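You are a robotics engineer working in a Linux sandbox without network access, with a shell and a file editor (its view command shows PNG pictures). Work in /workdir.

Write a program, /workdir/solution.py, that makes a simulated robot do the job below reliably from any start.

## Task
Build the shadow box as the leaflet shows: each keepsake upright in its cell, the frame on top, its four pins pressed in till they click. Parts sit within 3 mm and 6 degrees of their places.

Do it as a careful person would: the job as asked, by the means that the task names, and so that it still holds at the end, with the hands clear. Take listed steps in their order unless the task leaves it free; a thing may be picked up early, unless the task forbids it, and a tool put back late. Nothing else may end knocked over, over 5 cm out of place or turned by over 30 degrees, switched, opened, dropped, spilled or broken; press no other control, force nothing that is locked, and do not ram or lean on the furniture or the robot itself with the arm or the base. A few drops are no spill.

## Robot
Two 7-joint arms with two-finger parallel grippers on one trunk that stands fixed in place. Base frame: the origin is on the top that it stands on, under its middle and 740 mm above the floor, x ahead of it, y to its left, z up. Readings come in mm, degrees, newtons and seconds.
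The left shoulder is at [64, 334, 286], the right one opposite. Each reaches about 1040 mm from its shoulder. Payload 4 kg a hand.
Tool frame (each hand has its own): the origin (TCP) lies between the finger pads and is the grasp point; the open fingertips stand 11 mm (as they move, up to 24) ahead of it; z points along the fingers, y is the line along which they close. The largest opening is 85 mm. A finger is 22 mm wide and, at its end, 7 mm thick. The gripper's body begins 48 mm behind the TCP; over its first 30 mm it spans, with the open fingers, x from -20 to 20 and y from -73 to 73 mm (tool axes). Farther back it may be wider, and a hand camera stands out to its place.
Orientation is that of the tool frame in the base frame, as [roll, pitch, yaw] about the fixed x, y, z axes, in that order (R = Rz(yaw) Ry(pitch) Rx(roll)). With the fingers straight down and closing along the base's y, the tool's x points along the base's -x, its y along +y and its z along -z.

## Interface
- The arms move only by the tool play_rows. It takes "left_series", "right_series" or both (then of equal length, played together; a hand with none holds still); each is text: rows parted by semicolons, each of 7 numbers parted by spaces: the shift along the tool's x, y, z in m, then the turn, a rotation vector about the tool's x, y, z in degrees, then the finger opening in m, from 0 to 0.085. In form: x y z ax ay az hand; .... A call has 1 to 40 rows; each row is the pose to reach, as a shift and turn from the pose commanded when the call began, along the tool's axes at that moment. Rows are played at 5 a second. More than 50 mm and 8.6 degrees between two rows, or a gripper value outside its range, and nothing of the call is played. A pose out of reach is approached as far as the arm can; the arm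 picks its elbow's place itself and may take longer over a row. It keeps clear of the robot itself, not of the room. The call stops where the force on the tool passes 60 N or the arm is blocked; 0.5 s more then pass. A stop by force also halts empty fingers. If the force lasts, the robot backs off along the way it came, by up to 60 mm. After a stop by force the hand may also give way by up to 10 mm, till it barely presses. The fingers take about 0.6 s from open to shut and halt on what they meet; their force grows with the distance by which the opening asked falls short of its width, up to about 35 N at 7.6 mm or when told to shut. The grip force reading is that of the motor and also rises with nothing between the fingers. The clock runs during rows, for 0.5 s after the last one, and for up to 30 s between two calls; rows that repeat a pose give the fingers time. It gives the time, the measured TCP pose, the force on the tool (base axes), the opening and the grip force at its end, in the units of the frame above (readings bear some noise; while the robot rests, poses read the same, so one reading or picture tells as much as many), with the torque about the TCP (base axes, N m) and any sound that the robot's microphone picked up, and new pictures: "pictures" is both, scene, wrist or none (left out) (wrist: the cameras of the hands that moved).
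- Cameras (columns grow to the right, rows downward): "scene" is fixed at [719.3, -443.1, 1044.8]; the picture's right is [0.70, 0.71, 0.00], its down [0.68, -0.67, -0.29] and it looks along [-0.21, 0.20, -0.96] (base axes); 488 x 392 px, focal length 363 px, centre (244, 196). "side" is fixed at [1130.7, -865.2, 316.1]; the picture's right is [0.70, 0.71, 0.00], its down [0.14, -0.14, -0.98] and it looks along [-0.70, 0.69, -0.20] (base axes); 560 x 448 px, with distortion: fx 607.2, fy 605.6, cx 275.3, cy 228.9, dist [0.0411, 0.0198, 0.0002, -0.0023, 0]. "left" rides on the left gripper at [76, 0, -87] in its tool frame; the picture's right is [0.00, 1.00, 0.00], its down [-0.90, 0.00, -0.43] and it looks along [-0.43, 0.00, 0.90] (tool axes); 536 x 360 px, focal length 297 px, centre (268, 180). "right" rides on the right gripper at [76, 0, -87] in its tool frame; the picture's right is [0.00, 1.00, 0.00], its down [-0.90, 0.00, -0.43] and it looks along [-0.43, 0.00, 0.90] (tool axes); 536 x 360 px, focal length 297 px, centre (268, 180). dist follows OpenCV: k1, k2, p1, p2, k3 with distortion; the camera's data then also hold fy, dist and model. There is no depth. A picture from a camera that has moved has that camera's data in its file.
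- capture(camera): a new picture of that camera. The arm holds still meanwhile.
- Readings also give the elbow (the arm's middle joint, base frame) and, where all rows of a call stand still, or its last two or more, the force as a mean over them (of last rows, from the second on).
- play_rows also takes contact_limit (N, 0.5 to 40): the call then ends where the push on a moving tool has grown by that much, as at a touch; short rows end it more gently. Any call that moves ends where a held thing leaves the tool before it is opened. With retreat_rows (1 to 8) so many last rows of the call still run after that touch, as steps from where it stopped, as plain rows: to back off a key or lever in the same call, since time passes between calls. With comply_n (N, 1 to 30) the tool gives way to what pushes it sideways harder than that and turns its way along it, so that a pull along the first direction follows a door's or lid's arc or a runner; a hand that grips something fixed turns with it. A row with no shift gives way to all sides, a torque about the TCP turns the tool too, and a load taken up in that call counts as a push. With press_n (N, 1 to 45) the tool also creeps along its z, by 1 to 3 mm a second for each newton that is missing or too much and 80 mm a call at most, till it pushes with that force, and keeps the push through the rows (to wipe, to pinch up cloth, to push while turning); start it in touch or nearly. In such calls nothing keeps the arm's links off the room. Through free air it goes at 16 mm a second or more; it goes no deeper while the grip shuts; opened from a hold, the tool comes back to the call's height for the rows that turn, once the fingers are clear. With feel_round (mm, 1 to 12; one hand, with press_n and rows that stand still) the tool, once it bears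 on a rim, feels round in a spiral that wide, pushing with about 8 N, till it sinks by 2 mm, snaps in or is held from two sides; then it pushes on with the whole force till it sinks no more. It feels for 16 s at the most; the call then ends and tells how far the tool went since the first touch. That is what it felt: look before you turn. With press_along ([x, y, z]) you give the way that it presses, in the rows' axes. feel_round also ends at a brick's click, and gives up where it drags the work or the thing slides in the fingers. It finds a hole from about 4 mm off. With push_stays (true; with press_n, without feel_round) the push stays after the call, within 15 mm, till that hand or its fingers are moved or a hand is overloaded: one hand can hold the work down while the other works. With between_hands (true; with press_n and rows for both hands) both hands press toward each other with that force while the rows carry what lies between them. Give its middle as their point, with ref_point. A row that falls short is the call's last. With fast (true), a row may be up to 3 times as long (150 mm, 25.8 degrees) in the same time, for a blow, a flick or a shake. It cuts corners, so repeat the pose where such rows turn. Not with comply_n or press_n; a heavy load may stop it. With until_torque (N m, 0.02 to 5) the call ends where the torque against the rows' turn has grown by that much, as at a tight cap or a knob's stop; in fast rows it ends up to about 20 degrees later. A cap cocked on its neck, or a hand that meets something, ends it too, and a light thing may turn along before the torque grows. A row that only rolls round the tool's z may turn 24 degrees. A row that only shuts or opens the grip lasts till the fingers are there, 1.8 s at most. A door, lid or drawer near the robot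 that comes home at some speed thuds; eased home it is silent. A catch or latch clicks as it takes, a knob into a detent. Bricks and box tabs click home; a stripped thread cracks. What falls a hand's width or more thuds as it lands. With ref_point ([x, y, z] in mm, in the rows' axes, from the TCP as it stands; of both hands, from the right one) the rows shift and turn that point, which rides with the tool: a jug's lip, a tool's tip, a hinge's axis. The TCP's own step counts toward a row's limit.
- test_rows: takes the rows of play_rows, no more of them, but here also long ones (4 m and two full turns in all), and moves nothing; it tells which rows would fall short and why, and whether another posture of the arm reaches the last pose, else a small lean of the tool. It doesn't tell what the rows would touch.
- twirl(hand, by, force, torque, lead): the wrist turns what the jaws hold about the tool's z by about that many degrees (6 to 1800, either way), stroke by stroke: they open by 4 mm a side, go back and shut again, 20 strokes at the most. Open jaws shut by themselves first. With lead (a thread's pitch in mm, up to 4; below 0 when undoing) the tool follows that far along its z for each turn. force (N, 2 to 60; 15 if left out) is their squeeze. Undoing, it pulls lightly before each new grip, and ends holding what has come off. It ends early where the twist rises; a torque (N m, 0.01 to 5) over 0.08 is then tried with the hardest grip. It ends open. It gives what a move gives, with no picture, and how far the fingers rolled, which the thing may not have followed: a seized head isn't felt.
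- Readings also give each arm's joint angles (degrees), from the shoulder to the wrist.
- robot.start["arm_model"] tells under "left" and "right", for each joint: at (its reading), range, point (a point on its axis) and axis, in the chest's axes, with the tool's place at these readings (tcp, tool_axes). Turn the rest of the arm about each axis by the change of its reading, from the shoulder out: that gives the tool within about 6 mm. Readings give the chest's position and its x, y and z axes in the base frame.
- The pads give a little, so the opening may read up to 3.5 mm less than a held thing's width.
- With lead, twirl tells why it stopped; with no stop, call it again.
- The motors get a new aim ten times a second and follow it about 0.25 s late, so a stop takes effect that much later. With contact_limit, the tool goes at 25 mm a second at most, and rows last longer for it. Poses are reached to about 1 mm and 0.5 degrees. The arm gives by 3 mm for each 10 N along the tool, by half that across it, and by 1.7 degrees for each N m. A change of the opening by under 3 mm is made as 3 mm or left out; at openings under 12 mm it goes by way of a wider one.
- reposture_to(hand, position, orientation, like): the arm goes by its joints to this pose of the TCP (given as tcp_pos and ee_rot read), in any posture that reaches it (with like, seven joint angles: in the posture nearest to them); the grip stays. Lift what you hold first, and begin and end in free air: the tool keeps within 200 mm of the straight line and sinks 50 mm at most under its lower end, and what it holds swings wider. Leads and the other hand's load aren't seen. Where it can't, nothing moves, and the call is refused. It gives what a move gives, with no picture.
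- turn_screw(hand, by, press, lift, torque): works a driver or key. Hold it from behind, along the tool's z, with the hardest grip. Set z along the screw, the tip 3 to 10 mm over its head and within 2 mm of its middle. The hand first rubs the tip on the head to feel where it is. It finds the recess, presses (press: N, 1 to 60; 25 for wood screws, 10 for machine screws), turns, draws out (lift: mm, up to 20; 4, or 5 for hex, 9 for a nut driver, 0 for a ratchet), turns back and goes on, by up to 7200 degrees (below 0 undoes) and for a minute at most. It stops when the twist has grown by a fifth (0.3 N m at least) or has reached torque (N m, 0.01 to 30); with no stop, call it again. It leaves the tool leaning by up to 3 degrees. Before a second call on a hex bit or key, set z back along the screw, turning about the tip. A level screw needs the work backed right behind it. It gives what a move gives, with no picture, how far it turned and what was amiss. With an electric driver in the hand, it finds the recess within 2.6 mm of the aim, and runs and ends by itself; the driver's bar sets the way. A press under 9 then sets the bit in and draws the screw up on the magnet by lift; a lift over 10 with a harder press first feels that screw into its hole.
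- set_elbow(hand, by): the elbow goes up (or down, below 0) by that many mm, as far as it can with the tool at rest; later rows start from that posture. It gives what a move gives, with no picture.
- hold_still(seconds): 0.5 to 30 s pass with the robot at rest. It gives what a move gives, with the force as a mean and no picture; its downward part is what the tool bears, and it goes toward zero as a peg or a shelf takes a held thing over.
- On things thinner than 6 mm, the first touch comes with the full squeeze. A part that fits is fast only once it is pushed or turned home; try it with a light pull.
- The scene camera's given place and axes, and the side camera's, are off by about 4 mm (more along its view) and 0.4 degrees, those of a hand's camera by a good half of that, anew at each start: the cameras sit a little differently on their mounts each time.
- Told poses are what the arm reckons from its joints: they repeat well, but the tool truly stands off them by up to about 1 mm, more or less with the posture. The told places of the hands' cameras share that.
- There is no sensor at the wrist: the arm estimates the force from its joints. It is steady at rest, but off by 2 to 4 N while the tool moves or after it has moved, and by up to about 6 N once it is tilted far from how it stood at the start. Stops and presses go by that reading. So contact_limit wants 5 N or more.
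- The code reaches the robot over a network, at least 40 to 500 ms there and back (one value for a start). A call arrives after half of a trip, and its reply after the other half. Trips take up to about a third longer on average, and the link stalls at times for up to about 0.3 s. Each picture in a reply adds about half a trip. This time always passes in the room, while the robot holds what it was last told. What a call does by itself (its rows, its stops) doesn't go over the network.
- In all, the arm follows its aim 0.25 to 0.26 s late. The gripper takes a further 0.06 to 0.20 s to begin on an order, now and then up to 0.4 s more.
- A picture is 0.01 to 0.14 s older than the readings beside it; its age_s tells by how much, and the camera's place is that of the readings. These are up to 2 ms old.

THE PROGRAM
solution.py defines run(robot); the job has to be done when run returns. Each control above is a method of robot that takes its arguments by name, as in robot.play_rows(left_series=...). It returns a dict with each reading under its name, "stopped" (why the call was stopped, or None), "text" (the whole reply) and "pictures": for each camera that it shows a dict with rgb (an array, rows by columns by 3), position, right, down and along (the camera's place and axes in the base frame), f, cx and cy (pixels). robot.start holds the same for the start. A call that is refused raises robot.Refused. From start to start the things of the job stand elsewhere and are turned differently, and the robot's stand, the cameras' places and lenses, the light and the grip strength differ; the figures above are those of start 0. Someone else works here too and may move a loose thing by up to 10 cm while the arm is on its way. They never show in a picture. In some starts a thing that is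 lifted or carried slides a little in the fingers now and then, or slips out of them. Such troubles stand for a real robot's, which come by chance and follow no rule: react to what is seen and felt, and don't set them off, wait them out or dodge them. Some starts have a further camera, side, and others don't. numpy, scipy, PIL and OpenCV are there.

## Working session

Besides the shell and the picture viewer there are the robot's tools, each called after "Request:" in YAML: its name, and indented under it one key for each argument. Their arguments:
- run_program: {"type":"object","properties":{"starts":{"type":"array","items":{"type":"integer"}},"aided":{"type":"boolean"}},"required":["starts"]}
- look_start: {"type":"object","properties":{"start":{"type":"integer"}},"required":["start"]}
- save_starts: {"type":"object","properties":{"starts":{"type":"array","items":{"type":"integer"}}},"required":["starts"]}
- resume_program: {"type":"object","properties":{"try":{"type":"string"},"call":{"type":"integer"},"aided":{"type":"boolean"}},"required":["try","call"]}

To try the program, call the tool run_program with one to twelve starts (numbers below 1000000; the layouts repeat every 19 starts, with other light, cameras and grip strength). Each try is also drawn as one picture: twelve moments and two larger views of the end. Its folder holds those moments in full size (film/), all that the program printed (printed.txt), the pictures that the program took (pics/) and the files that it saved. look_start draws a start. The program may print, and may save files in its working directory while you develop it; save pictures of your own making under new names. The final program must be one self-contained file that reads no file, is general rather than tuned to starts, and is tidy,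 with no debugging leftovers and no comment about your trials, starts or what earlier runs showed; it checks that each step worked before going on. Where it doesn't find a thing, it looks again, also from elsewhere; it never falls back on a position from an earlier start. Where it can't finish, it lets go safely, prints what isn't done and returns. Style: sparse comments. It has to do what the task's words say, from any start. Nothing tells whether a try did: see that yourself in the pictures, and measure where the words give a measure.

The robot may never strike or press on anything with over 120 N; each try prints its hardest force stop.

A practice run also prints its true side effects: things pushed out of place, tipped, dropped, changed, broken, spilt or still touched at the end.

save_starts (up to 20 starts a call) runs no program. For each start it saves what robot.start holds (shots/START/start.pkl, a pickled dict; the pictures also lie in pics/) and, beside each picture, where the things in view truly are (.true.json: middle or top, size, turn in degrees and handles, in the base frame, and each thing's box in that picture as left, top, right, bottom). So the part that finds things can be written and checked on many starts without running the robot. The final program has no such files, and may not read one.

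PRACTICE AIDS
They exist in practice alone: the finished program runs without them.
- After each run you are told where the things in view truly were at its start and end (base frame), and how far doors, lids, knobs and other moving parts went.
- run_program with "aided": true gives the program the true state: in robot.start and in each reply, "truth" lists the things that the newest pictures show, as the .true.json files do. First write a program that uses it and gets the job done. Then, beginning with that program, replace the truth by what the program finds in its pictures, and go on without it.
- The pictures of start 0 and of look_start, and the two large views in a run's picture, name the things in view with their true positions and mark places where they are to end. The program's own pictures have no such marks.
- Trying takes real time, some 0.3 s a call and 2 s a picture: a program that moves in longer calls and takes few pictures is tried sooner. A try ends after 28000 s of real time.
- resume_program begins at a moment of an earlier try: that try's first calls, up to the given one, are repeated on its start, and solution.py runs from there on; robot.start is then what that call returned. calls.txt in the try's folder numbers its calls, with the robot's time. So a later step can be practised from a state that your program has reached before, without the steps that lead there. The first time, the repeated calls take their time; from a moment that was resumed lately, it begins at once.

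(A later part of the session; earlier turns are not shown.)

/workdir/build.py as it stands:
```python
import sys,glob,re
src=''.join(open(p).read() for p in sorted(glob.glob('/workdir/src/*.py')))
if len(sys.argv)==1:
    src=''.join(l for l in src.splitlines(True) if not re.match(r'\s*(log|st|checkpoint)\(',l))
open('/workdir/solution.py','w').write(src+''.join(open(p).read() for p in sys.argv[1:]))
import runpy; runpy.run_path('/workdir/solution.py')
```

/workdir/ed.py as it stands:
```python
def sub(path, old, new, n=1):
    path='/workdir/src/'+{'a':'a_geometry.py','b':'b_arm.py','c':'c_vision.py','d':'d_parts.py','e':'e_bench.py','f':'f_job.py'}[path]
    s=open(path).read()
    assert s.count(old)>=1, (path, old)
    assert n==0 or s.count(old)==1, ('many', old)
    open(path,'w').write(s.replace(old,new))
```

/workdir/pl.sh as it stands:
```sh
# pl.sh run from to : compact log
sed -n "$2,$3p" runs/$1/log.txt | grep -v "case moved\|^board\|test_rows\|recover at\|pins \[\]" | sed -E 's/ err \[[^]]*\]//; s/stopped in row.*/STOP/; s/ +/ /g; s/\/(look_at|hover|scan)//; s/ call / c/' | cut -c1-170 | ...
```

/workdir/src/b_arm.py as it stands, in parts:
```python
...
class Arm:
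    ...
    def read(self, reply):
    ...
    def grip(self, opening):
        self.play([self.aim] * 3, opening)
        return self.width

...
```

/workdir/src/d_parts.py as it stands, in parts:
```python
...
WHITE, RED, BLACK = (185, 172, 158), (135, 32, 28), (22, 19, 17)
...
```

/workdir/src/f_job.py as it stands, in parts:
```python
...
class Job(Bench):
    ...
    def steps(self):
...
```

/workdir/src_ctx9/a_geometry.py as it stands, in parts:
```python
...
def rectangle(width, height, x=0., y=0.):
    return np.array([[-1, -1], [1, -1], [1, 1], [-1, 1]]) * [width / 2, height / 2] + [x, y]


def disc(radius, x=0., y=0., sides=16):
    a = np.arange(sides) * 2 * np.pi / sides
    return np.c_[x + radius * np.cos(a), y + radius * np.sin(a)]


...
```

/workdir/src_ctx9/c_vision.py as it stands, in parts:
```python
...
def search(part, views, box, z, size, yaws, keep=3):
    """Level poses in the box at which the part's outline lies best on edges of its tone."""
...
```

```bash
cd /workdir && grep -n "squeeze" src_ctx8/*.py src_ctx9/*.py | cut -c1-200; grep -l "heard: crack" runs/*/trace.txt; cat > t29.py <<'E'
import glob,re,sys
for d in sorted(glob.glob('runs/0[4-9]*/')):
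    try: L=open(d+'log.txt').read().split('\n')
    except: continue
    step=None; plan=''
    out=[]
    for l in L:
        if l.startswith('STEP'): step=l.split()[2] if l.split()[1]=='the' else None
        if '  plan' in l: plan=' '.join(l.split()[1:2]+l.split()[3:])
        if step in sys.argv[1:] and ('gripped at' in l or 'crack' in l):
            w=re.search(r' w ([\d.]+)',l); z=re.search(r'at \[([^\]]*)\]',l).group(1).split()[2]
            out.append(f"{step[:5]} {plan} z{z} w{w.group(1)}"+(' CRACK' if 'crack' in l else ''))
    if out: print(d[5:-1], ' | '.join(out))
E
python3 t29.py lighthouse
```

```text
src_ctx8/d_parts.py:140:    def __init__(self, name, colour, height, holds, shape, faces, squeeze=9.):
src_ctx8/d_parts.py:141:        self.name, self.colour, self.squeeze = name, colour, squeeze
src_ctx8/d_parts.py:385:          (BLACK, 14, rectangle(5, 6, 0, 13))], squeeze=2.2),
src_ctx8/d_parts.py:387:         [((205, 160, 40), 15.5, star_point(k)) for k in range(5)], squeeze=1.9),
src_ctx8/d_parts.py:407:          [((205, 172, 123), 21.5, disc(4.5, x, y)) for x, y in disc(7, sides=4)], squeeze=1.4),
src_ctx8/e_bench.py:240:    def take(self, goal, width, play, squeeze=9., bulky=False, least=None):
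src_ctx8/e_bench.py:248:        found = arm.grip(width - squeeze)
src_ctx8/f_job.py:186:                self.take(T @ grasp.pose, grasp.width, play, tile.squeeze)
src_ctx8/f_job.py:403:        gripped = self.take(resting @ grasp.pose, grasp.width, 5, squeeze=grasp.width - 4, least=9)
src_ctx9/d_parts.py:140:    def __init__(self, name, colour, height, holds, shape, faces, squeeze=9.):
src_ctx9/d_parts.py:141:        self.name, self.colour, self.squeeze = name, colour, squeeze
src_ctx9/d_parts.py:385:          (BLACK, 14, rectangle(5, 6, 0, 13))], squeeze=1.5),
src_ctx9/d_parts.py:387:         [((205, 160, 40), 15.5, star_point(k)) for k in range(5)], squeeze=1.9),
src_ctx9/d_parts.py:407:          [((205, 172, 123), 21.5, disc(4.5, x, y)) for x, y in disc(7, sides=4)], squeeze=1.4),
src_ctx9/e_bench.py:240:    def take(self, goal, width, play, squeeze=9., bulky=False, least=None):
src_ctx9/e_bench.py:248:        found = arm.grip(width - squeeze)
src_ctx9/f_job.py:191:                self.take(T @ grasp.pose, grasp.width, play, tile.squeeze)
src_ctx9/f_job.py:408:        gripped = self.take(resting @ grasp.pose, grasp.width, 5, squeeze=grasp.width - 4, least=9)
runs/034_start6/trace.txt
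runs/040_start6/trace.txt
runs/042_start24/trace.txt
runs/042_start25/trace.txt
runs/042_start8/trace.txt
runs/043_start4/trace.txt
runs/046_start4/trace.txt
runs/048_start60/trace.txt
runs/065_start81/trace.txt
runs/065_start82/trace.txt
043_start12 light left 0.00 19 z35.2 w18.00
043_start13 light left 0.00 19 z35.4 w17.90
043_start14 light left 1.00 19 z37.1 w18.00
043_start15 light left 0.00 19 z35.4 w18.40
043_start18 light right 0.25 19 z36.8 w17.80
043_start19 light left 0.00 19 z35.4 w18.20
043_start3 light left 0.00 19 z34.9 w17.70
043_start4 light left 0.00 19 z35.7 w17.20
043_start5 light left 0.00 19 z35.1 w17.60
043_start6 light right 0.25 19 z36.7 w17.30
043_start8 light left 0.00 19 z35.7 w16.60
043_start9 light left 0.00 19 z35.4 w18.00
046_start32 light left 0.00 19 z35.6 w18.00
046_start4 light left 0.00 19 z35.5 w17.60 | light left 0.00 19 z60.2 w17.20 CRACK | light left 1.00 39.50 z34.2 w39.20
047_start4 light right 1.25 39.50 z35.6 w38.50 | light left 1.00 39.50 z34.1 w38.10
047_start57 light left 0.00 19 z35.4 w18.50
048_start4 light left 0.00 19 z35.6 w18.50
048_start58 light right 0.00 19 z35.1 w18.40
048_start59 light left 0.25 19 z36.7 w18.50
048_start60 light left 0.00 19 z35.2 w18.40
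048_start62 light left 0.00 19 z34.9 w18.20
048_start63 light right 0.25 19 z37. w18.40 | light right 0.25 19 z36.8 w18.40
048_start64 light right 0.25 19 z36.5 w18.50
048_start65 light left 0.00 19 z35.2 w18.40
048_start66 light left 0.00 19 z35.2 w18.20
048_start67 light right 0.25 19 z36.6 w18.40
048_start68 light left 0.00 19 z35.3 w18.30 | light right 0.25 19 z38. w18.80
048_start69 light left 0.00 19 z36.1 w18.70
060_start70 light left 0.00 19 z35.2 w17.70
060_start71 light left 1.00 19 z37.5 w18.40
065_start72 light left 0.00 19 z36.2 w18.50
065_start73 light right 0.25 19 z36.6 w18.80
065_start74 light left 0.00 19 z35.2 w17.60
065_start76 light left 0.00 19 z35.4 w18.00
065_start77 light left 0.25 19 z36.5 w18.40
065_start78 light left 0.25 19 z36.8 w18.40
065_start79 light left 0.00 19 z35.3 w18.50
065_start80 light left 0.00 19 z36.1 w18.50
065_start81 light left 0.00 19 z35.3 w17.20 CRACK | light left 0.25 19 z37.4 w17.20 | light left 0.25 19 z36.5 w17.20 | light right 2.25 19 z37. w16.10 | light left 1.00 19 z37.3 w17.60 | light left 0.00 19 z35.4 w17.60
065_start82 light right 0.25 19 z36.8 w17.70
065_start83 light right 0.25 19 z36.6 w18.50
```

```bash
cd /workdir
cat > exp.py <<'E'
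def run(robot):
    side = min(('left', 'right'), key=lambda s: abs(robot.start[s + '_grip_width'] - 21.1))
    def g(o, n=3):
        r = robot.play_rows(**{side + '_series': '; '.join([f'0 0 0 0 0 0 {o/1000:.5f}'] * n)})
        return r
    for ask in (18.7, 18.4, 18.1, 17.8, 17.5, 17.2, 16.9, 16.6, 16.3, 16.0):
        a = g(ask + 3.3 + 3.2); a = g(ask + 3.3)
        r = g(ask)
        print(ask, 'from', a[side + '_grip_width'], 'w', r[side + '_grip_width'], 'f', r[side + '_grip_force'], re.findall('heard: \w+', r['text']), (r['stopped'] or '')[:60])
        if 'crack' in r['text']: break
E
python3 build.py dev.py exp.py; sed -n 188,191p runs/065_start82/calls.txt
```

```text
188 337.7 s play_rows
189 339.5 s play_rows
190 341.0 s play_rows
191 342.9 s play_rows/workdir/solution.py:1950: SyntaxWarning: invalid escape sequence '\w'
  print(ask, 'from', a[side + '_grip_width'], 'w', r[side + '_grip_width'], 'f', r[side + '_grip_force'], re.findall('heard: \w+', r['text']), (r['stopped'] or '')[:60])
```

Request:
resume_program:
  try: "065_start81"
  call: 165

```text
start 81: the program ran to its end; ended at 349 s after 30 calls; force stops 0; side effects: sb lighthouse is still touched; picture: runs/066_start81/film.png
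truly, at the start (base frame, mm): keepsake case middle [496.0, -219.0, 18.0], turned -1.0 degrees; lighthouse tile middle [248.0, -205.0, 19.0], turned -3.0 degrees; star tile middle [333.0, -128.0, 17.0], turned 0.0 degrees; boat tile middle [165.0, -299.0, 18.0], turned 103.0 degrees; compass tile middle [138.0, -103.0, 17.0], turned -22.0 degrees; heart tile middle [333.0, -282.0, 18.0], turned 2.0 degrees; bottle tile middle [248.0, -128.0, 18.0], turned -2.0 degrees; house tile middle [248.0, -282.0, 18.0], turned 1.0 degrees; photo tile middle [333.0, -205.0, 17.0], turned -3.0 degrees; spool tile middle [117.0, -198.0, 19.0], turned 38.0 degrees; long divider middle [751.0, -328.0, 17.0], turned 1.0 degrees; short divider middle [750.0, -262.0, 17.0], turned 1.0 degrees; long divider middle [750.0, -295.0, 17.0], turned 1.0 degrees; short divider middle [749.0, -229.0, 17.0], turned 1.0 degrees; glazed frame middle [747.0, -118.0, 20.0], turned 1.0 degrees; corner pin middle [182.0, -238.0, 15.0], turned -174.0 degrees
truly, at the end (base frame, mm): 
solution.py:1950: SyntaxWarning: invalid escape sequence '\w'
  print(ask, 'from', a[side + '_grip_width'], 'w', r[side + '_grip_width'], 'f', r[side + '_grip_force'], re.findall('heard: \w+', r['text']), (r['stopped'] or '')[:60])
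18.7 from 22.4 w 18.7 f 0.6 [] 
18.4 from 21.6 w 18.7 f 0.6 [] 
18.1 from 21.6 w 18.7 f 0.2 [] 
17.8 from 21.6 w 18.5 f 1.9 [] 
17.5 from 21.1 w 18.5 f 3.4 [] 
17.2 from 20.9 w 18.5 f 4.7 [] 
16.9 from 20.9 w 18.7 f 4.6 [] 
16.6 from 19.6 w 18.7 f 4.7 [] 
16.3 from 19.6 w 18.7 f 4.8 [] 
16.0 from 19.6 w 18.5 f 8.3 []
```

Request:
resume_program:
  try: "065_start82"
  call: 190

```text
start 82: the program ran to its end; ended at 381 s after 30 calls; force stops 0; side effects: sb lighthouse is still touched; picture: runs/067_start82/film.png
truly, at the start (base frame, mm): keepsake case middle [555.0, -192.0, 18.0], turned 0.0 degrees; lighthouse tile middle [298.0, -205.0, 19.0], turned -3.0 degrees; star tile middle [414.0, -114.0, 17.0], turned 106.0 degrees; boat tile middle [191.0, -311.0, 18.0], turned -146.0 degrees; compass tile middle [274.0, -107.0, 17.0], turned 112.0 degrees; heart tile middle [383.0, -282.0, 18.0], turned 2.0 degrees; bottle tile middle [297.0, 30.0, 10.0], turned 70.0 degrees; house tile middle [298.0, -282.0, 18.0], turned 1.0 degrees; photo tile middle [409.0, -203.0, 17.0], turned -97.0 degrees; spool tile middle [193.0, -168.0, 20.0], turned 180.0 degrees; long divider middle [785.0, -331.0, 17.0], turned 0.0 degrees; short divider middle [785.0, -265.0, 17.0], turned 0.0 degrees; long divider middle [785.0, -298.0, 17.0], turned 0.0 degrees; short divider middle [785.0, -232.0, 17.0], turned 0.0 degrees; glazed frame middle [785.0, -121.0, 20.0], turned 0.0 degrees; corner pin middle [223.0, -52.0, 27.0], turned -90.0 degrees
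truly, at the end (base frame, mm): keepsake case middle [560.0, -195.0, 18.0], turned 1.0 degrees; lighthouse tile middle [300.0, -205.0, 19.0], turned -6.0 degrees; star tile middle [414.0, -114.0, 17.0], turned 106.0 degrees; boat tile middle [191.0, -311.0, 18.0], turned -146.0 degrees; compass tile middle [274.0, -107.0, 17.0], turned 112.0 degrees; heart tile middle [383.0, -282.0, 18.0], turned 2.0 degrees; bottle tile middle [297.0, 30.0, 10.0], turned 70.0 degrees; house tile middle [298.0, -282.0, 18.0], turned 1.0 degrees; photo tile middle [409.0, -203.0, 17.0], turned -97.0 degrees; spool tile middle [193.0, -168.0, 20.0], turned 180.0 degrees; long divider middle [560.0, -220.0, 19.0], turned 1.0 degrees; short divider middle [589.0, -195.0, 19.0], turned -89.0 degrees; long divider middle [559.0, -169.0, 19.0], turned 1.0 degrees; short divider middle [530.0, -196.0, 19.0], turned -89.0 degrees; glazed frame middle [785.0, -121.0, 20.0], turned 0.0 degrees; corner pin middle [223.0, -52.0, 27.0], turned -90.0 degrees
solution.py:1950: SyntaxWarning: invalid escape sequence '\w'
  print(ask, 'from', a[side + '_grip_width'], 'w', r[side + '_grip_width'], 'f', r[side + '_grip_force'], re.findall('heard: \w+', r['text']), (r['stopped'] or '')[:60])
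18.7 from 22.3 w 18.8 f 1.1 [] 
18.4 from 21.5 w 18.8 f 1.1 [] 
18.1 from 21.5 w 18.8 f 0.2 [] 
17.8 from 20.9 w 18.8 f 2.4 [] 
17.5 from 21.2 w 18.8 f 3.4 [] 
17.2 from 20.9 w 18.8 f 4.1 [] 
16.9 from 20.0 w 18.8 f 3.9 [] 
16.6 from 19.7 w 18.8 f 4.3 [] 
16.3 from 19.7 w 18.8 f 5.4 [] 
16.0 from 19.7 w 18.3 f 7.9 []
```

```bash
cd /workdir && cat > exp_t.py <<'E'
def run(robot):
    side = min(('left', 'right'), key=lambda s: abs(robot.start[s + '_grip_width'] - 21.1))
    for ask in SEQ:
        r = robot.play_rows(**{side + '_series': '; '.join([f'0 0 0 0 0 0 {ask/1000:.5f}'] * 3)})
        print(ask, 'w', r[side + '_grip_width'], 'f', r[side + '_grip_force'], re.findall('heard: [a-z]+', r['text']), (r['stopped'] or '')[:60], r[side + '_force'])
E
(echo "SEQ=[16.8, 22, 16.8]"; cat exp_t.py) > exp.py; python3 build.py dev.py exp.py
```

```text
(no output)
```

Request:
resume_program:
  try: "065_start81"
  call: 165

```text
start 81: the program ran to its end; ended at 314 s after 3 calls; force stops 0; side effects: sb lighthouse broken; sb lighthouse is still touched; picture: runs/068_start81/film.png
truly, at the start (base frame, mm): keepsake case middle [496.0, -219.0, 18.0], turned -1.0 degrees; lighthouse tile middle [248.0, -205.0, 19.0], turned -3.0 degrees; star tile middle [333.0, -128.0, 17.0], turned 0.0 degrees; boat tile middle [165.0, -299.0, 18.0], turned 103.0 degrees; compass tile middle [138.0, -103.0, 17.0], turned -22.0 degrees; heart tile middle [333.0, -282.0, 18.0], turned 2.0 degrees; bottle tile middle [248.0, -128.0, 18.0], turned -2.0 degrees; house tile middle [248.0, -282.0, 18.0], turned 1.0 degrees; photo tile middle [333.0, -205.0, 17.0], turned -3.0 degrees; spool tile middle [117.0, -198.0, 19.0], turned 38.0 degrees; long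 divider middle [751.0, -328.0, 17.0], turned 1.0 degrees; short divider middle [750.0, -262.0, 17.0], turned 1.0 degrees; long divider middle [750.0, -295.0, 17.0], turned 1.0 degrees; short divider middle [749.0, -229.0, 17.0], turned 1.0 degrees; glazed frame middle [747.0, -118.0, 20.0], turned 1.0 degrees; corner pin middle [182.0, -238.0, 15.0], turned -174.0 degrees
truly, at the end (base frame, mm): 
16.8 w 17.2 f 0.0 ['heard: crack'] stopped in row 3 (left hand): the held thing left the tool;  [0.9, 1.3, -1.0]
22 w 22.4 f 0.1 []  [1.0, 1.5, -0.9]
16.8 w 17.2 f 0.1 []  [1.0, 1.3, -0.9]
```

```bash
cd /workdir && (echo "SEQ=[17.5, 21, 16.8, 21, 16.8, 21, 16.8, 21, 16.0, 21, 15, 21, 14]"; cat exp_t.py) > exp.py; python3 build.py dev.py exp.py
```

```text
(no output)
```

Request:
resume_program:
  try: "065_start81"
  call: 165

```text
start 81: the program ran to its end; ended at 326 s after 13 calls; force stops 0; side effects: sb lighthouse is still touched; picture: runs/069_start81/film.png
truly, at the start (base frame, mm): keepsake case middle [496.0, -219.0, 18.0], turned -1.0 degrees; lighthouse tile middle [248.0, -205.0, 19.0], turned -3.0 degrees; star tile middle [333.0, -128.0, 17.0], turned 0.0 degrees; boat tile middle [165.0, -299.0, 18.0], turned 103.0 degrees; compass tile middle [138.0, -103.0, 17.0], turned -22.0 degrees; heart tile middle [333.0, -282.0, 18.0], turned 2.0 degrees; bottle tile middle [248.0, -128.0, 18.0], turned -2.0 degrees; house tile middle [248.0, -282.0, 18.0], turned 1.0 degrees; photo tile middle [333.0, -205.0, 17.0], turned -3.0 degrees; spool tile middle [117.0, -198.0, 19.0], turned 38.0 degrees; long divider middle [751.0, -328.0, 17.0], turned 1.0 degrees; short divider middle [750.0, -262.0, 17.0], turned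 1.0 degrees; long divider middle [750.0, -295.0, 17.0], turned 1.0 degrees; short divider middle [749.0, -229.0, 17.0], turned 1.0 degrees; glazed frame middle [747.0, -118.0, 20.0], turned 1.0 degrees; corner pin middle [182.0, -238.0, 15.0], turned -174.0 degrees
truly, at the end (base frame, mm): 
17.5 w 18.5 f 2.7 []  [0.9, 1.3, -0.8]
21 w 20.9 f 0.1 []  [1.0, 1.4, -0.9]
16.8 w 18.5 f 3.8 []  [1.0, 1.4, -0.8]
21 w 20.9 f 0.0 []  [0.9, 1.4, -1.0]
16.8 w 18.5 f 5.1 []  [1.0, 1.5, -0.8]
21 w 20.9 f 0.1 []  [1.0, 1.4, -1.0]
16.8 w 18.5 f 5.0 []  [1.3, 1.4, -0.7]
21 w 20.5 f 0.1 []  [1.2, 1.4, -1.0]
16.0 w 18.5 f 7.6 []  [1.4, 1.1, -1.0]
21 w 21.1 f 0.1 []  [1.4, 1.1, -1.3]
15 w 18.5 f 8.8 []  [2.0, 0.6, -0.9]
21 w 21.1 f 0.0 []  [1.9, 0.9, -1.2]
14 w 18.5 f 12.7 []  [1.9, 0.5, -0.8]
```

Request:
resume_program:
  try: "065_start82"
  call: 190

```text
start 82: the program ran to its end; ended at 358 s after 13 calls; force stops 0; side effects: sb lighthouse is still touched; picture: runs/070_start82/film.png
truly, at the start (base frame, mm): keepsake case middle [555.0, -192.0, 18.0], turned 0.0 degrees; lighthouse tile middle [298.0, -205.0, 19.0], turned -3.0 degrees; star tile middle [414.0, -114.0, 17.0], turned 106.0 degrees; boat tile middle [191.0, -311.0, 18.0], turned -146.0 degrees; compass tile middle [274.0, -107.0, 17.0], turned 112.0 degrees; heart tile middle [383.0, -282.0, 18.0], turned 2.0 degrees; bottle tile middle [297.0, 30.0, 10.0], turned 70.0 degrees; house tile middle [298.0, -282.0, 18.0], turned 1.0 degrees; photo tile middle [409.0, -203.0, 17.0], turned -97.0 degrees; spool tile middle [193.0, -168.0, 20.0], turned 180.0 degrees; long divider middle [785.0, -331.0, 17.0], turned 0.0 degrees; short divider middle [785.0, -265.0,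 17.0], turned 0.0 degrees; long divider middle [785.0, -298.0, 17.0], turned 0.0 degrees; short divider middle [785.0, -232.0, 17.0], turned 0.0 degrees; glazed frame middle [785.0, -121.0, 20.0], turned 0.0 degrees; corner pin middle [223.0, -52.0, 27.0], turned -90.0 degrees
truly, at the end (base frame, mm): keepsake case middle [560.0, -195.0, 18.0], turned 1.0 degrees; lighthouse tile middle [299.0, -205.0, 19.0], turned -3.0 degrees; star tile middle [414.0, -114.0, 17.0], turned 106.0 degrees; boat tile middle [191.0, -311.0, 18.0], turned -146.0 degrees; compass tile middle [274.0, -107.0, 17.0], turned 112.0 degrees; heart tile middle [383.0, -282.0, 18.0], turned 2.0 degrees; bottle tile middle [297.0, 30.0, 10.0], turned 70.0 degrees; house tile middle [298.0, -282.0, 18.0], turned 1.0 degrees; photo tile middle [409.0, -203.0, 17.0], turned -97.0 degrees; spool tile middle [193.0, -168.0, 20.0], turned 180.0 degrees; long divider middle [560.0, -220.0, 19.0], turned 1.0 degrees; short divider middle [589.0, -195.0, 19.0], turned -89.0 degrees; long divider middle [559.0, -169.0, 19.0], turned 1.0 degrees; short divider middle [530.0, -196.0, 19.0], turned -89.0 degrees; glazed frame middle [785.0, -121.0, 20.0], turned 0.0 degrees; corner pin middle [223.0, -52.0, 27.0], turned -90.0 degrees
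17.5 w 18.8 f 3.3 []  [-0.8, -0.8, -0.4]
21 w 20.9 f 0.0 []  [-0.9, -0.7, -0.7]
16.8 w 18.3 f 4.1 []  [-1.0, -0.7, -0.5]
21 w 20.9 f 0.0 []  [-1.0, -0.8, -0.6]
16.8 w 18.3 f 4.3 []  [-1.0, -0.8, -0.4]
21 w 20.9 f 0.0 []  [-0.9, -0.7, -0.6]
16.8 w 18.3 f 4.4 []  [-0.5, -1.1, 0.5]
21 w 20.9 f 0.1 []  [-0.7, -1.2, 0.2]
16.0 w 18.3 f 7.3 []  [-0.7, -1.1, 0.5]
21 w 21.5 f 0.1 []  [-0.6, -1.2, 0.2]
15 w 18.3 f 11.7 []  [-0.8, -1.0, 0.8]
21 w 21.2 f 0.1 []  [-0.8, -1.1, 0.3]
14 w 18.3 f 16.6 []  [-0.8, -1.0, 0.4]
```

```bash
cd /workdir && python3 t29.py star | grep "^04[678]\|^06" | cut -c1-200; python3 t29.py spool | grep "^04[678]\|^06" | cut -c1-200; grep -n "crack" runs/043_start4/trace.txt runs/046_start4/trace.txt runs/048_start60/trace.txt | cut -c1-200
```

```text
046_start32 star right 0.00 28.50 z39.7 w28.30
047_start57 star right 0.00 28.50 z40.5 w28.50
048_start4 star right 0.00 28.50 z32.6 w28.40
048_start58 star right 0.00 28.50 z41.6 w28.40
048_start59 star right 0.00 28.50 z41.6 w28.50
048_start60 star right 0.00 28.50 z40.7 w28.60
048_start62 star right 0.00 28.50 z40. w28.50
048_start63 star right 0.00 28.50 z41.1 w28.40
048_start64 star right 0.00 28.50 z40.1 w28.40
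048_start65 star right 0.00 28.50 z40.4 w28.40
048_start66 star right 0.00 28.50 z39.8 w28.50
048_start67 star right 0.00 28.50 z40.5 w28.40
048_start68 star right 0.00 28.50 z40.5 w28.40
048_start69 star right 0.00 28.50 z33. w28.40
060_start70 star right 0.00 28.50 z39.7 w28.60
060_start71 star right 0.00 28.50 z40.5 w28.40
065_start72 star right 0.00 28.50 z33. w28.30
065_start73 star right 0.00 28.50 z42.7 w28.80 | star right 0.00 28.50 z42.3 w28.40 | star right 0.00 28.50 z41.3 w28.40
065_start74 star right 0.00 28.50 z40.6 w28.40 | star right 2.25 28.50 z49.4 w28.40 | star right 0.00 28.50 z40.3 w28.40
065_start76 star right 0.00 28.50 z40.8 w28.40
065_start77 star right 0.00 28.50 z40.3 w28.40
065_start78 star right 0.00 28.50 z40.3 w28.40
065_start79 star right 0.00 28.50 z40.4 w28.30
065_start80 star right 0.00 28.50 z33. w28.30
065_start81 star right 0.00 28.50 z40.3 w28.40
065_start82 star right 0.00 28.50 z39.6 w28.40
065_start83 star right 0.00 28.50 z40.8 w28.30
046_start32 spool right 2.25 24 z37.4 w23.60
047_start57 spool left 1.00 24 z37.3 w23.50 | spool right 0.00 24 z35.5 w24.00
048_start4 spool right 2.25 24 z37.3 w23.50
048_start58 spool left 0.25 24 z31.8 w24.00 | spool right 0.00 24 z35.4 w23.60
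048_start59 spool left 0.00 24 z36. w23.50
048_start60 spool right 2.25 24 z37.5 w21.80 CRACK | spool right 2.25 24 z37. w22.10 | spool left 0.00 24 z35.4 w22.40 | spool left 1.00 24 z35.2 w23.50 | spool right 0.00 24 z35.7 w22.40 | spool righ
048_start62 spool left 0.25 24 z35.6 w23.60 | spool right 0.00 24 z35.8 w23.90
048_start63 spool right 1.00 24 z37.2 w23.60
048_start64 spool right 1.00 24 z37.1 w24.10
048_start65 spool right 2.25 24 z37.5 w23.50
048_start66 spool right 2.25 24 z37.4 w23.60
048_start67 spool right 0.25 24 z36.3 w24.00
048_start68 spool left 0.00 24 z35.7 w24.10
048_start69 spool right 2.25 24 z37.4 w23.50
060_start70 spool right 2.25 24 z37.5 w23.50
060_start71 spool left 1.00 24 z33.8 w23.60
065_start72 spool right 2.25 24 z37.3 w23.50
065_start74 spool right 4.00 24 z33.9 w23.70
065_start76 spool left 1.25 24 z36.6 w23.60 | spool right 0.00 24 z35.5 w23.60
065_start77 spool left 0.25 24 z32.3 w23.60 | spool right 0.25 24 z36.4 w23.60 | spool right 2.25 24 z43.9 w23.60 | spool right 0.25 24 z36.6 w23.60
065_start78 spool left 0.00 24 z35.6 w23.60
065_start79 spool right 2.25 24 z37.5 w23.50
065_start80 spool right 2.25 24 z37.5 w23.40
065_start81 spool left 0.00 24 z34.5 w23.10 | spool right 0.00 24 z35.8 w23.50
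065_start82 spool right 1.00 24 z37.3 w23.50
065_start83 spool right 1.00 24 z37.6 w23.50
runs/043_start4/trace.txt:128:165 361.2 right at [502.6 -99.4  32.1] rot [179.9, 0.2, -88.5] q [ 59.7  57.3  57.   96.5 -55.7  59.  -71.3] F [-1.2  1.4  0.7] w 26.0 ['heard: crack']
runs/046_start4/trace.txt:132:163 341.3 left at [ 437.4 -239.7   60.2] rot [177.7, -6.7, -90.9] q [ 49.   62.5 -13.1  50.2   6.5  64.   33.6] F [0.5 0.1 0.6] w 17.2 ['heard: crack']
runs/048_start60/trace.txt:287:364 731.4 right at [ 162.8 -202.5   37.5] rot [179.8, 27.4, 90.2] q [ 58.   37.8 -15.  136.1  29.5  37.6 -10.1] F [-1.  -0.1  0.2] w 21.8 ['heard: crack', 'stopped in ro
```

```bash
cd /workdir && cp -r src src_ctx10 && cat > e22.py <<'E'
from ed import sub
sub('e', '''        """Down round a thing of this width, with so much play, and up with it; on a brittle one the fingers shut in two steps."""''',
 '''        """Down round a thing of this width, with so much play, and up with it. A brittle one is first squared by a light touch."""''')
sub('e', '''        if squeeze < 3:
            arm.grip(width + 2)
''', '''        for opening in (width + 2.2, width - 1, width + 2.2) if squeeze < 3 else ():
            arm.grip(opening)
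''')
sub('d', '''(BLACK, 14, rectangle(5, 6, 0, 13))], squeeze=2.2)''', '''(BLACK, 14, rectangle(5, 6, 0, 13))], squeeze=1.6)''')
sub('d', '''for x, y in disc(7, sides=4)], squeeze=2.2)''', '''for x, y in disc(7, sides=4)], squeeze=2.)''')
E
python3 e22.py
grep -n "SETBACK\|recover at" runs/065_start75/log.txt | cut -c1-220 | head -4; grep -n "left the tool" runs/0[4-6]*/trace.txt | cut -c1-200 | sed -E 's/q \[[^]]*\]//' | awk '{print}' | cut -c1-170
```

```text
55:SETBACK a long divider it slipped out of the fingers 
56:   recover at [ 728.1 -328.7   92.1] err [ 0. -0.  0. -0. -0. -0.] F [ 0.4 -0.8 -2.5] w 0.00 stopped in row 3 (right hand): the held thing left the tool; the comma 
67:SETBACK a long divider it is not to be seen 
68:   recover at [ 716.3 -338.3  231.9] err [ 0.1  0.6  0.  -0.  -0.  -0. ] F [ 1.4  1.6 -1.6] w 85.10  
runs/042_start25/trace.txt:28:34 61.9 right at [ 192.1 -161.1   44.6] rot [179.8, 17.7, 90.0]  F [-0.5 -1.  -1.7] w 21.6 ['heard: crack', 'stopped in row 3
runs/042_start8/trace.txt:24:30 53.9 right at [ 138.1 -230.4   37.2] rot [179.6, 27.6, 64.3]  F [0.  2.  1.5] w 22.9 ['stopped in row 3 (right hand): the h
runs/043_start4/trace.txt:309:413 905.7 right at [ 162.5 -201.3   37.2] rot [-180.0, 27.6, 90.5]  F [-2.8  2.7  2.5] w 23.5 ['stopped in row 3 (right hand)
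runs/043_start9/trace.txt:378:510 997.4 left at [ 391.6 -260.1  120.6] rot [-179.5, -9.6, 3.8]  F [-0.5 -0.7 -1.7] w 20.0 ['stopped in row 4 (left hand): t
runs/047_start4/trace.txt:128:158 330.3 left at [ 248.3 -213.    35.3] rot [-180.0, 0.0, -92.9]  F [ 1.1 -0.7  3.2] w 18.0 ['stopped in row 3 (left hand): the hel
runs/047_start4/trace.txt:194:257 523.6 right at [ 258.4 -152.4   37.8] rot [-178.1, 6.9, -1.4]  F [2.  0.5 1.1] w 38.1 ['stopped in row 1 (right hand): th
runs/047_start57/trace.txt:292:373 798.5 left at [ 129.4 -232.5   36.6] rot [179.3, 8.1, 81.1]  F [-1.4  0.4  0.6] w 24.0 ['stopped in row 3 (left h
runs/048_start58/trace.txt:614:770 1347.6 left at [ 146.1 -220.2   31.6] rot [-179.8, -1.7, -0.3]  F [ 0.  -3.1  0.8] w 24.0 ['stopped in row 3 (left hand)
runs/048_start59/trace.txt:164:203 444.8 left at [ 187.9 -257.2   92.2] rot [-178.3, 9.2, 2.6]  F [0.1 1.3 0.8] w 24.5 ['stopped in row 4 (left hand): the 
runs/048_start60/trace.txt:287:364 731.4 right at [ 162.8 -202.5   37.5] rot [179.8, 27.4, 90.2]  F [-1.  -0.1  0.2] w 21.8 ['heard: crack', 'stopped in ro
runs/048_start62/trace.txt:511:661 1247.4 right at [ 351.  -186.   120.1] rot [-158.1, -16.1, 81.1]  F [ 0.4 -1.1 -0.1] w 4.2 ['stopped in row 11 (right ha
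runs/048_start69/trace.txt:402:503 1025.2 left at [ 307.4 -214.3   95.2] rot [-179.8, -1.7, -0.4]  F [ 0.6 -0.1  1.7] w 4.0 ['stopped in row 12 (left hand)
runs/060_start70/trace.txt:126:156 292.2 left at [ 246.8 -212.3   35.3] rot [-179.8, 0.0, -93.0]  F [ 0.3 -0.5  1.2] w 17.7 ['stopped in row 3 (left hand): the he
runs/065_start73/trace.txt:190:235 453.4 right at [ 555.1 -127.2   93. ] rot [-170.4, 8.6, 89.8]  F [-0.4 -1.  -0.8] w 26.4 ['stopped in row 7 (right hand): the h
runs/065_start73/trace.txt:242:320 595.8 right at [ 560.2 -143.6   85.6] rot [169.6, -10.0, -86.1]  F [-0.8 -1.9  2.6] w 26.0 ['stopped in row 8 (ri
runs/065_start74/trace.txt:127:157 292.5 left at [ 253.3 -203.1   35. ] rot [179.6, -0.3, -92.7]  F [-0.7  0.1  0.2] w 17.6 ['stopped in row 3 (left hand): the he
runs/065_start75/trace.txt:65:83 152.2 right at [ 728.1 -328.7   92.1] rot [-180.0, -19.9, -9.9]  F [ 0.4 -0.8 -2.5] w 0.0 ['stopped in row 3 (right hand):
runs/065_start76/trace.txt:130:160 337.3 left at [ 232.2 -169.6   35.4] rot [-179.9, 0.1, -161.6]  F [ 0.7 -1.8  0.2] w 18.0 ['stopped in row 3 (left hand)
runs/065_start76/trace.txt:143:175 369.5 left at [ 446.8 -156.2   62.8] rot [177.3, 8.8, -88.7]  F [ 0.2 -0.6 -2.7] w 18.0 ['stopped in row 2 (left hand): 
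runs/065_start77/trace.txt:85:107 204.8 right at [ 775.9 -281.5   57.6] rot [-179.8, -20.0, -2.5]  F [ 1.1  0.5 -0.8] w 0.0 ['stopped in row 5 (right hand)
runs/065_start77/trace.txt:304:393 726.9 left at [ 326.1 -173.7   91.6] rot [-178.6, -3.2, -107.0]  F [-0.4 -0.3 -0.2] w 21.2 ['stopped in row 12 (left han
runs/065_start77/trace.txt:368:476 880.8 right at [ 587.  -105.5   92.4] rot [179.8, -18.5, 87.4]  F [ 1.4  1.2 -1. ] w 6.8 ['stopped in row 6 (right hand)
runs/065_start80/trace.txt:130:162 363.9 left at [ 248.2 -142.4   35.1] rot [-180.0, 0.0, -93.8]  F [-0.5 -1.   0.7] w 18.5 ['stopped in row 3 (left hand): the he
runs/065_start81/trace.txt:134:166 311.3 left at [ 247.6 -212.4   35.3] rot [179.9, -0.4, -92.9]  F [ 0.9  1.3 -1. ] w 17.2 ['heard: crack', 'stopped in row 3 (le
runs/065_start82/trace.txt:154:191 342.9 right at [ 298.5 -209.8   36.8] rot [-179.9, -10.0, -93.3]  F [-0.9 -0.7 -0.6] w 17.7 ['heard: crack', 'sto
runs/065_start83/trace.txt:106:132 229.2 right at [ 789.  -217.3   71.5] rot [179.9, -19.9, -0.8]  F [-1.1  0.5 -1.4] w 0.0 ['stopped in row 1 (right hand)
runs/065_start83/trace.txt:190:239 407.0 left at [ 243.5 -224.4   92.3] rot [175.9, 20.1, 30.7]  F [-0.4  0.6 -1.2] w 24.9 ['stopped in row 6 (left hand): 
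runs/065_start83/trace.txt:518:688 1188.5 right at [ 377.6 -158.2  120.8] rot [-166.5, 22.8, -10.0]  F [-0.1  2.5  0. ] w 4.5 ['heard: thud', 'stopped in r
```

View /workdir/runs/065_start75/film.png

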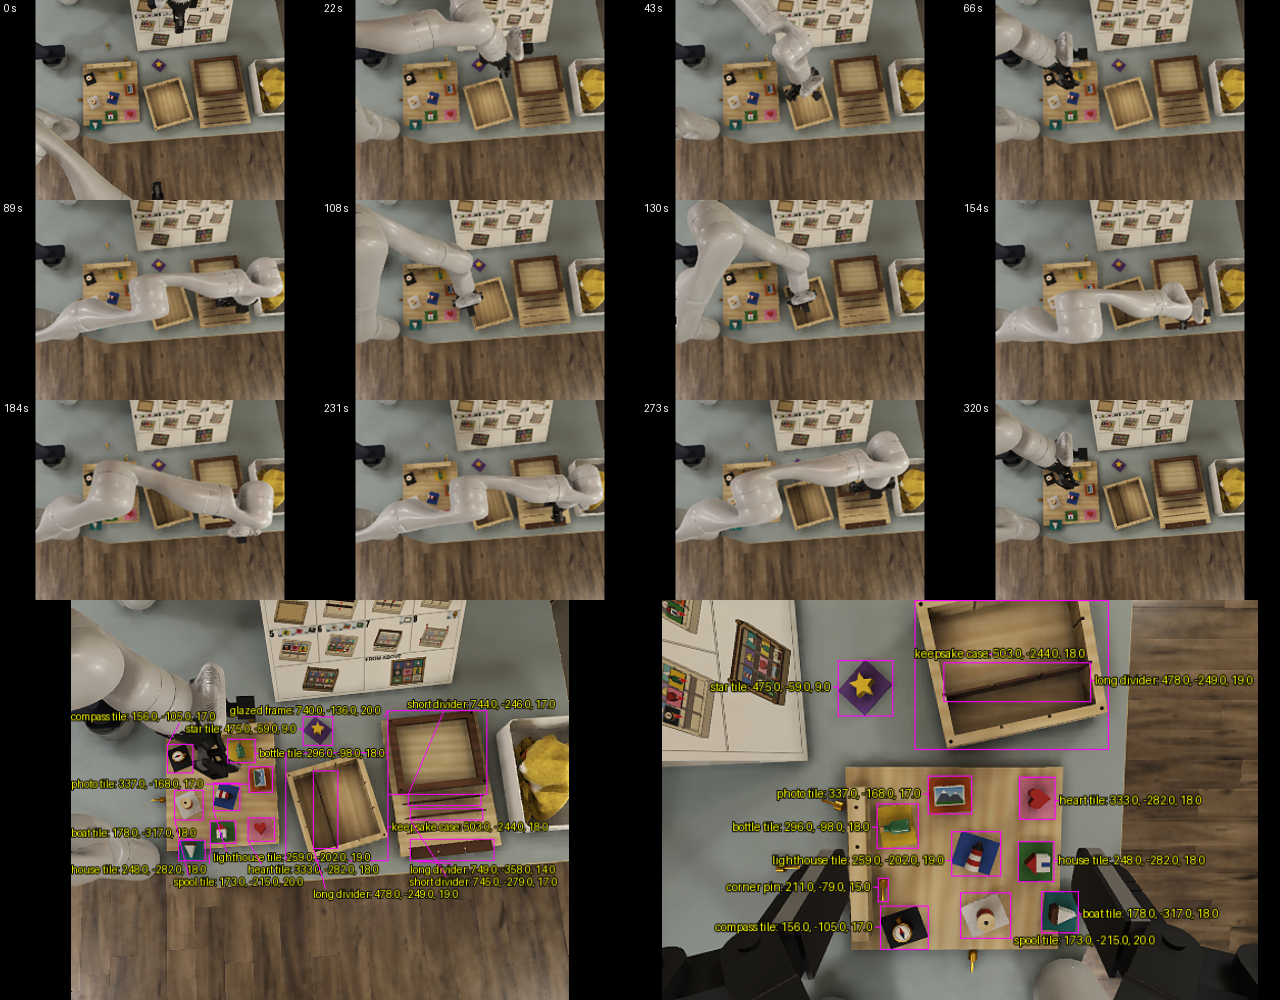

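```bash
cd /workdir && grep -n "cp 13\|cp 12" runs/065_start73/log.txt; n=$(grep -n "cp 13" runs/065_start73/log.txt | cut -d: -f1); ./pl.sh 065_start73 $n $((n+22)); grep -n "^2[1-3][0-9] " runs/065_start73/trace.txt | cut -c1-190 | sed -E 's/q \[[^]]*\]//' | head -16; cat t9.py
```

```text
163:    cp 13 call 225
 cp 13 c225
STEP the star 435.90
 located [403.4 -76.7 8.9 19.1 1.1] 0.73
 plan right 1.02 0.00 28.50
 #43 see_tile r c229 seen [403. -78.7 12.3 18.9 2.7] 0.84
 gripped at [400.7 -75.1 42.7] F [1.4 0.3 1.8] w 28.80 
SETBACK the star it slipped out of the fingers 
STEP the star 456.70
 located None 0
 #44 look_at_case r c239 #45 regain_case r c241 #46 look_at_case r c243 located [ 479. -101.5 36. 5.3 1.9] 0.46
171:211 406.3 right at [ 298.7 -211.1   57. ] rot [-180.0, 9.8, 86.9]  F [1.2 0.6 1.2] w 31.2 []
172:212 409.0 right at [ 297.7 -210.6   36. ] rot [-180.0, 9.7, 86.9]  F [0.4 0.3 3.9] w 31.2 []
173:213 411.1 right at [ 297.5 -210.4   36.4] rot [-180.0, 9.6, 86.9]  F [0.1 0.4 2.6] w 18.8 []
174:214 412.7 right at [ 297.6 -210.6   36.6] rot [179.9, 10.1, 86.9]  F [ 0.2 -0.1  5.7] w 18.8 []
175:215 415.1 right at [ 298.2 -210.7   51.1] rot [179.9, 10.0, 86.9]  F [ 0.  -1.2 -2.9] w 18.8 []
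176:216 417.6 right at [ 507.6 -139.4   81.9] rot [169.3, 19.8, 84.8]  F [1.2 0.2 0.9] w 18.8 []
177:218 419.5 right at [ 507.9 -141.1   71.4] rot [170.0, 18.8, 85.4]  F [ 1.1 -0.3  0.6] w 18.8 []
178:219 425.4 right at [ 508.6 -141.1   53.3] rot [-179.6, 8.9, 88.0]  F [-0.1  0.7  0.9] w 18.8 []
179:220 427.7 right at [ 508.7 -141.1   35.1] rot [-179.7, 8.9, 88.0]  F [-0.9 -1.9  3.4] w 18.8 []
180:221 429.5 right at [ 508.7 -141.1   34.9] rot [-179.7, 8.8, 88.0]  F [-0.5 -1.4  1.6] w 22.8 []
181:222 431.8 right at [ 508.5 -141.3   79.6] rot [-179.7, 8.8, 87.9]  F [ 0.  -0.1 -1.6] w 22.8 []
182:223 434.2 right at [ 510.1 -191.8   69.2] rot [179.9, -19.9, 90.1]  F [ 0.  -1.9  2. ] w 85.2 []
183:224 435.9 right at [ 510.5 -191.5   69.4] rot [179.9, -19.8, 90.1]  F [ 0.5 -1.8  0.7] w 85.2 ['right hand out of reach, approached as far as
184:228 443.4 right at [401.5 -73.7  74.2] rot [179.8, 1.0, 109.1]  F [-0.1 -0.8  0.3] w 70.4 []
185:230 445.0 right at [400.3 -75.1  64.8] rot [178.2, 1.8, 109.0]  F [ 0.  -0.5  0.7] w 40.4 []
186:231 446.9 right at [400.7 -75.5  42.7] rot [178.2, 1.8, 109.0]  F [ 0.4 -0.5  1.9] w 40.4 []
from lib import *
import sys
ims=[]
for a in sys.argv[2:]:
    r,k,c=a.split(':'); v=load(r)[int(k)]; c=[int(x) for x in c.split(',')]
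    ims.append(show(v,s=c[4] if len(c)>4 else 2,crop=c[:4]))
mont(ims,'v/a.png',int(sys.argv[1]))
```

```bash
cd /workdir && grep -n "^23[0-6] " runs/065_start73/trace.txt | cut -c1-230 | sed -E 's/q \[[^]]*\]//'; rm -f v/a.png; python3 t9.py 1 065_start73:43:100,0,440,260,3
```

```text
185:230 445.0 right at [400.3 -75.1  64.8] rot [178.2, 1.8, 109.0]  F [ 0.  -0.5  0.7] w 40.4 []
186:231 446.9 right at [400.7 -75.5  42.7] rot [178.2, 1.8, 109.0]  F [ 0.4 -0.5  1.9] w 40.4 []
187:232 448.5 right at [400.7 -75.5  42.7] rot [178.2, 1.8, 109.0]  F [ 0.4 -0.5  1.8] w 30.4 []
188:233 449.8 right at [400.7 -75.1  42.7] rot [178.4, 1.8, 109.0]  F [1.4 0.3 1.8] w 28.8 []
189:234 451.4 right at [400.9 -75.5  59.4] rot [178.1, 1.8, 109.0]  F [-0.5 -0.7 -4.2] w 28.8 []
190:235 453.4 right at [ 555.1 -127.2   93. ] rot [-170.4, 8.6, 89.8]  F [-0.4 -1.  -0.8] w 26.4 ['stopped in row 7 (right hand): the held thing left the tool; the commanded pose is now the me
191:236 455.0 right at [ 555.1 -127.3   92.8] rot [-170.5, 8.7, 89.8]  F [-0.8 -1.4 -0.5] w 31.2 []
```

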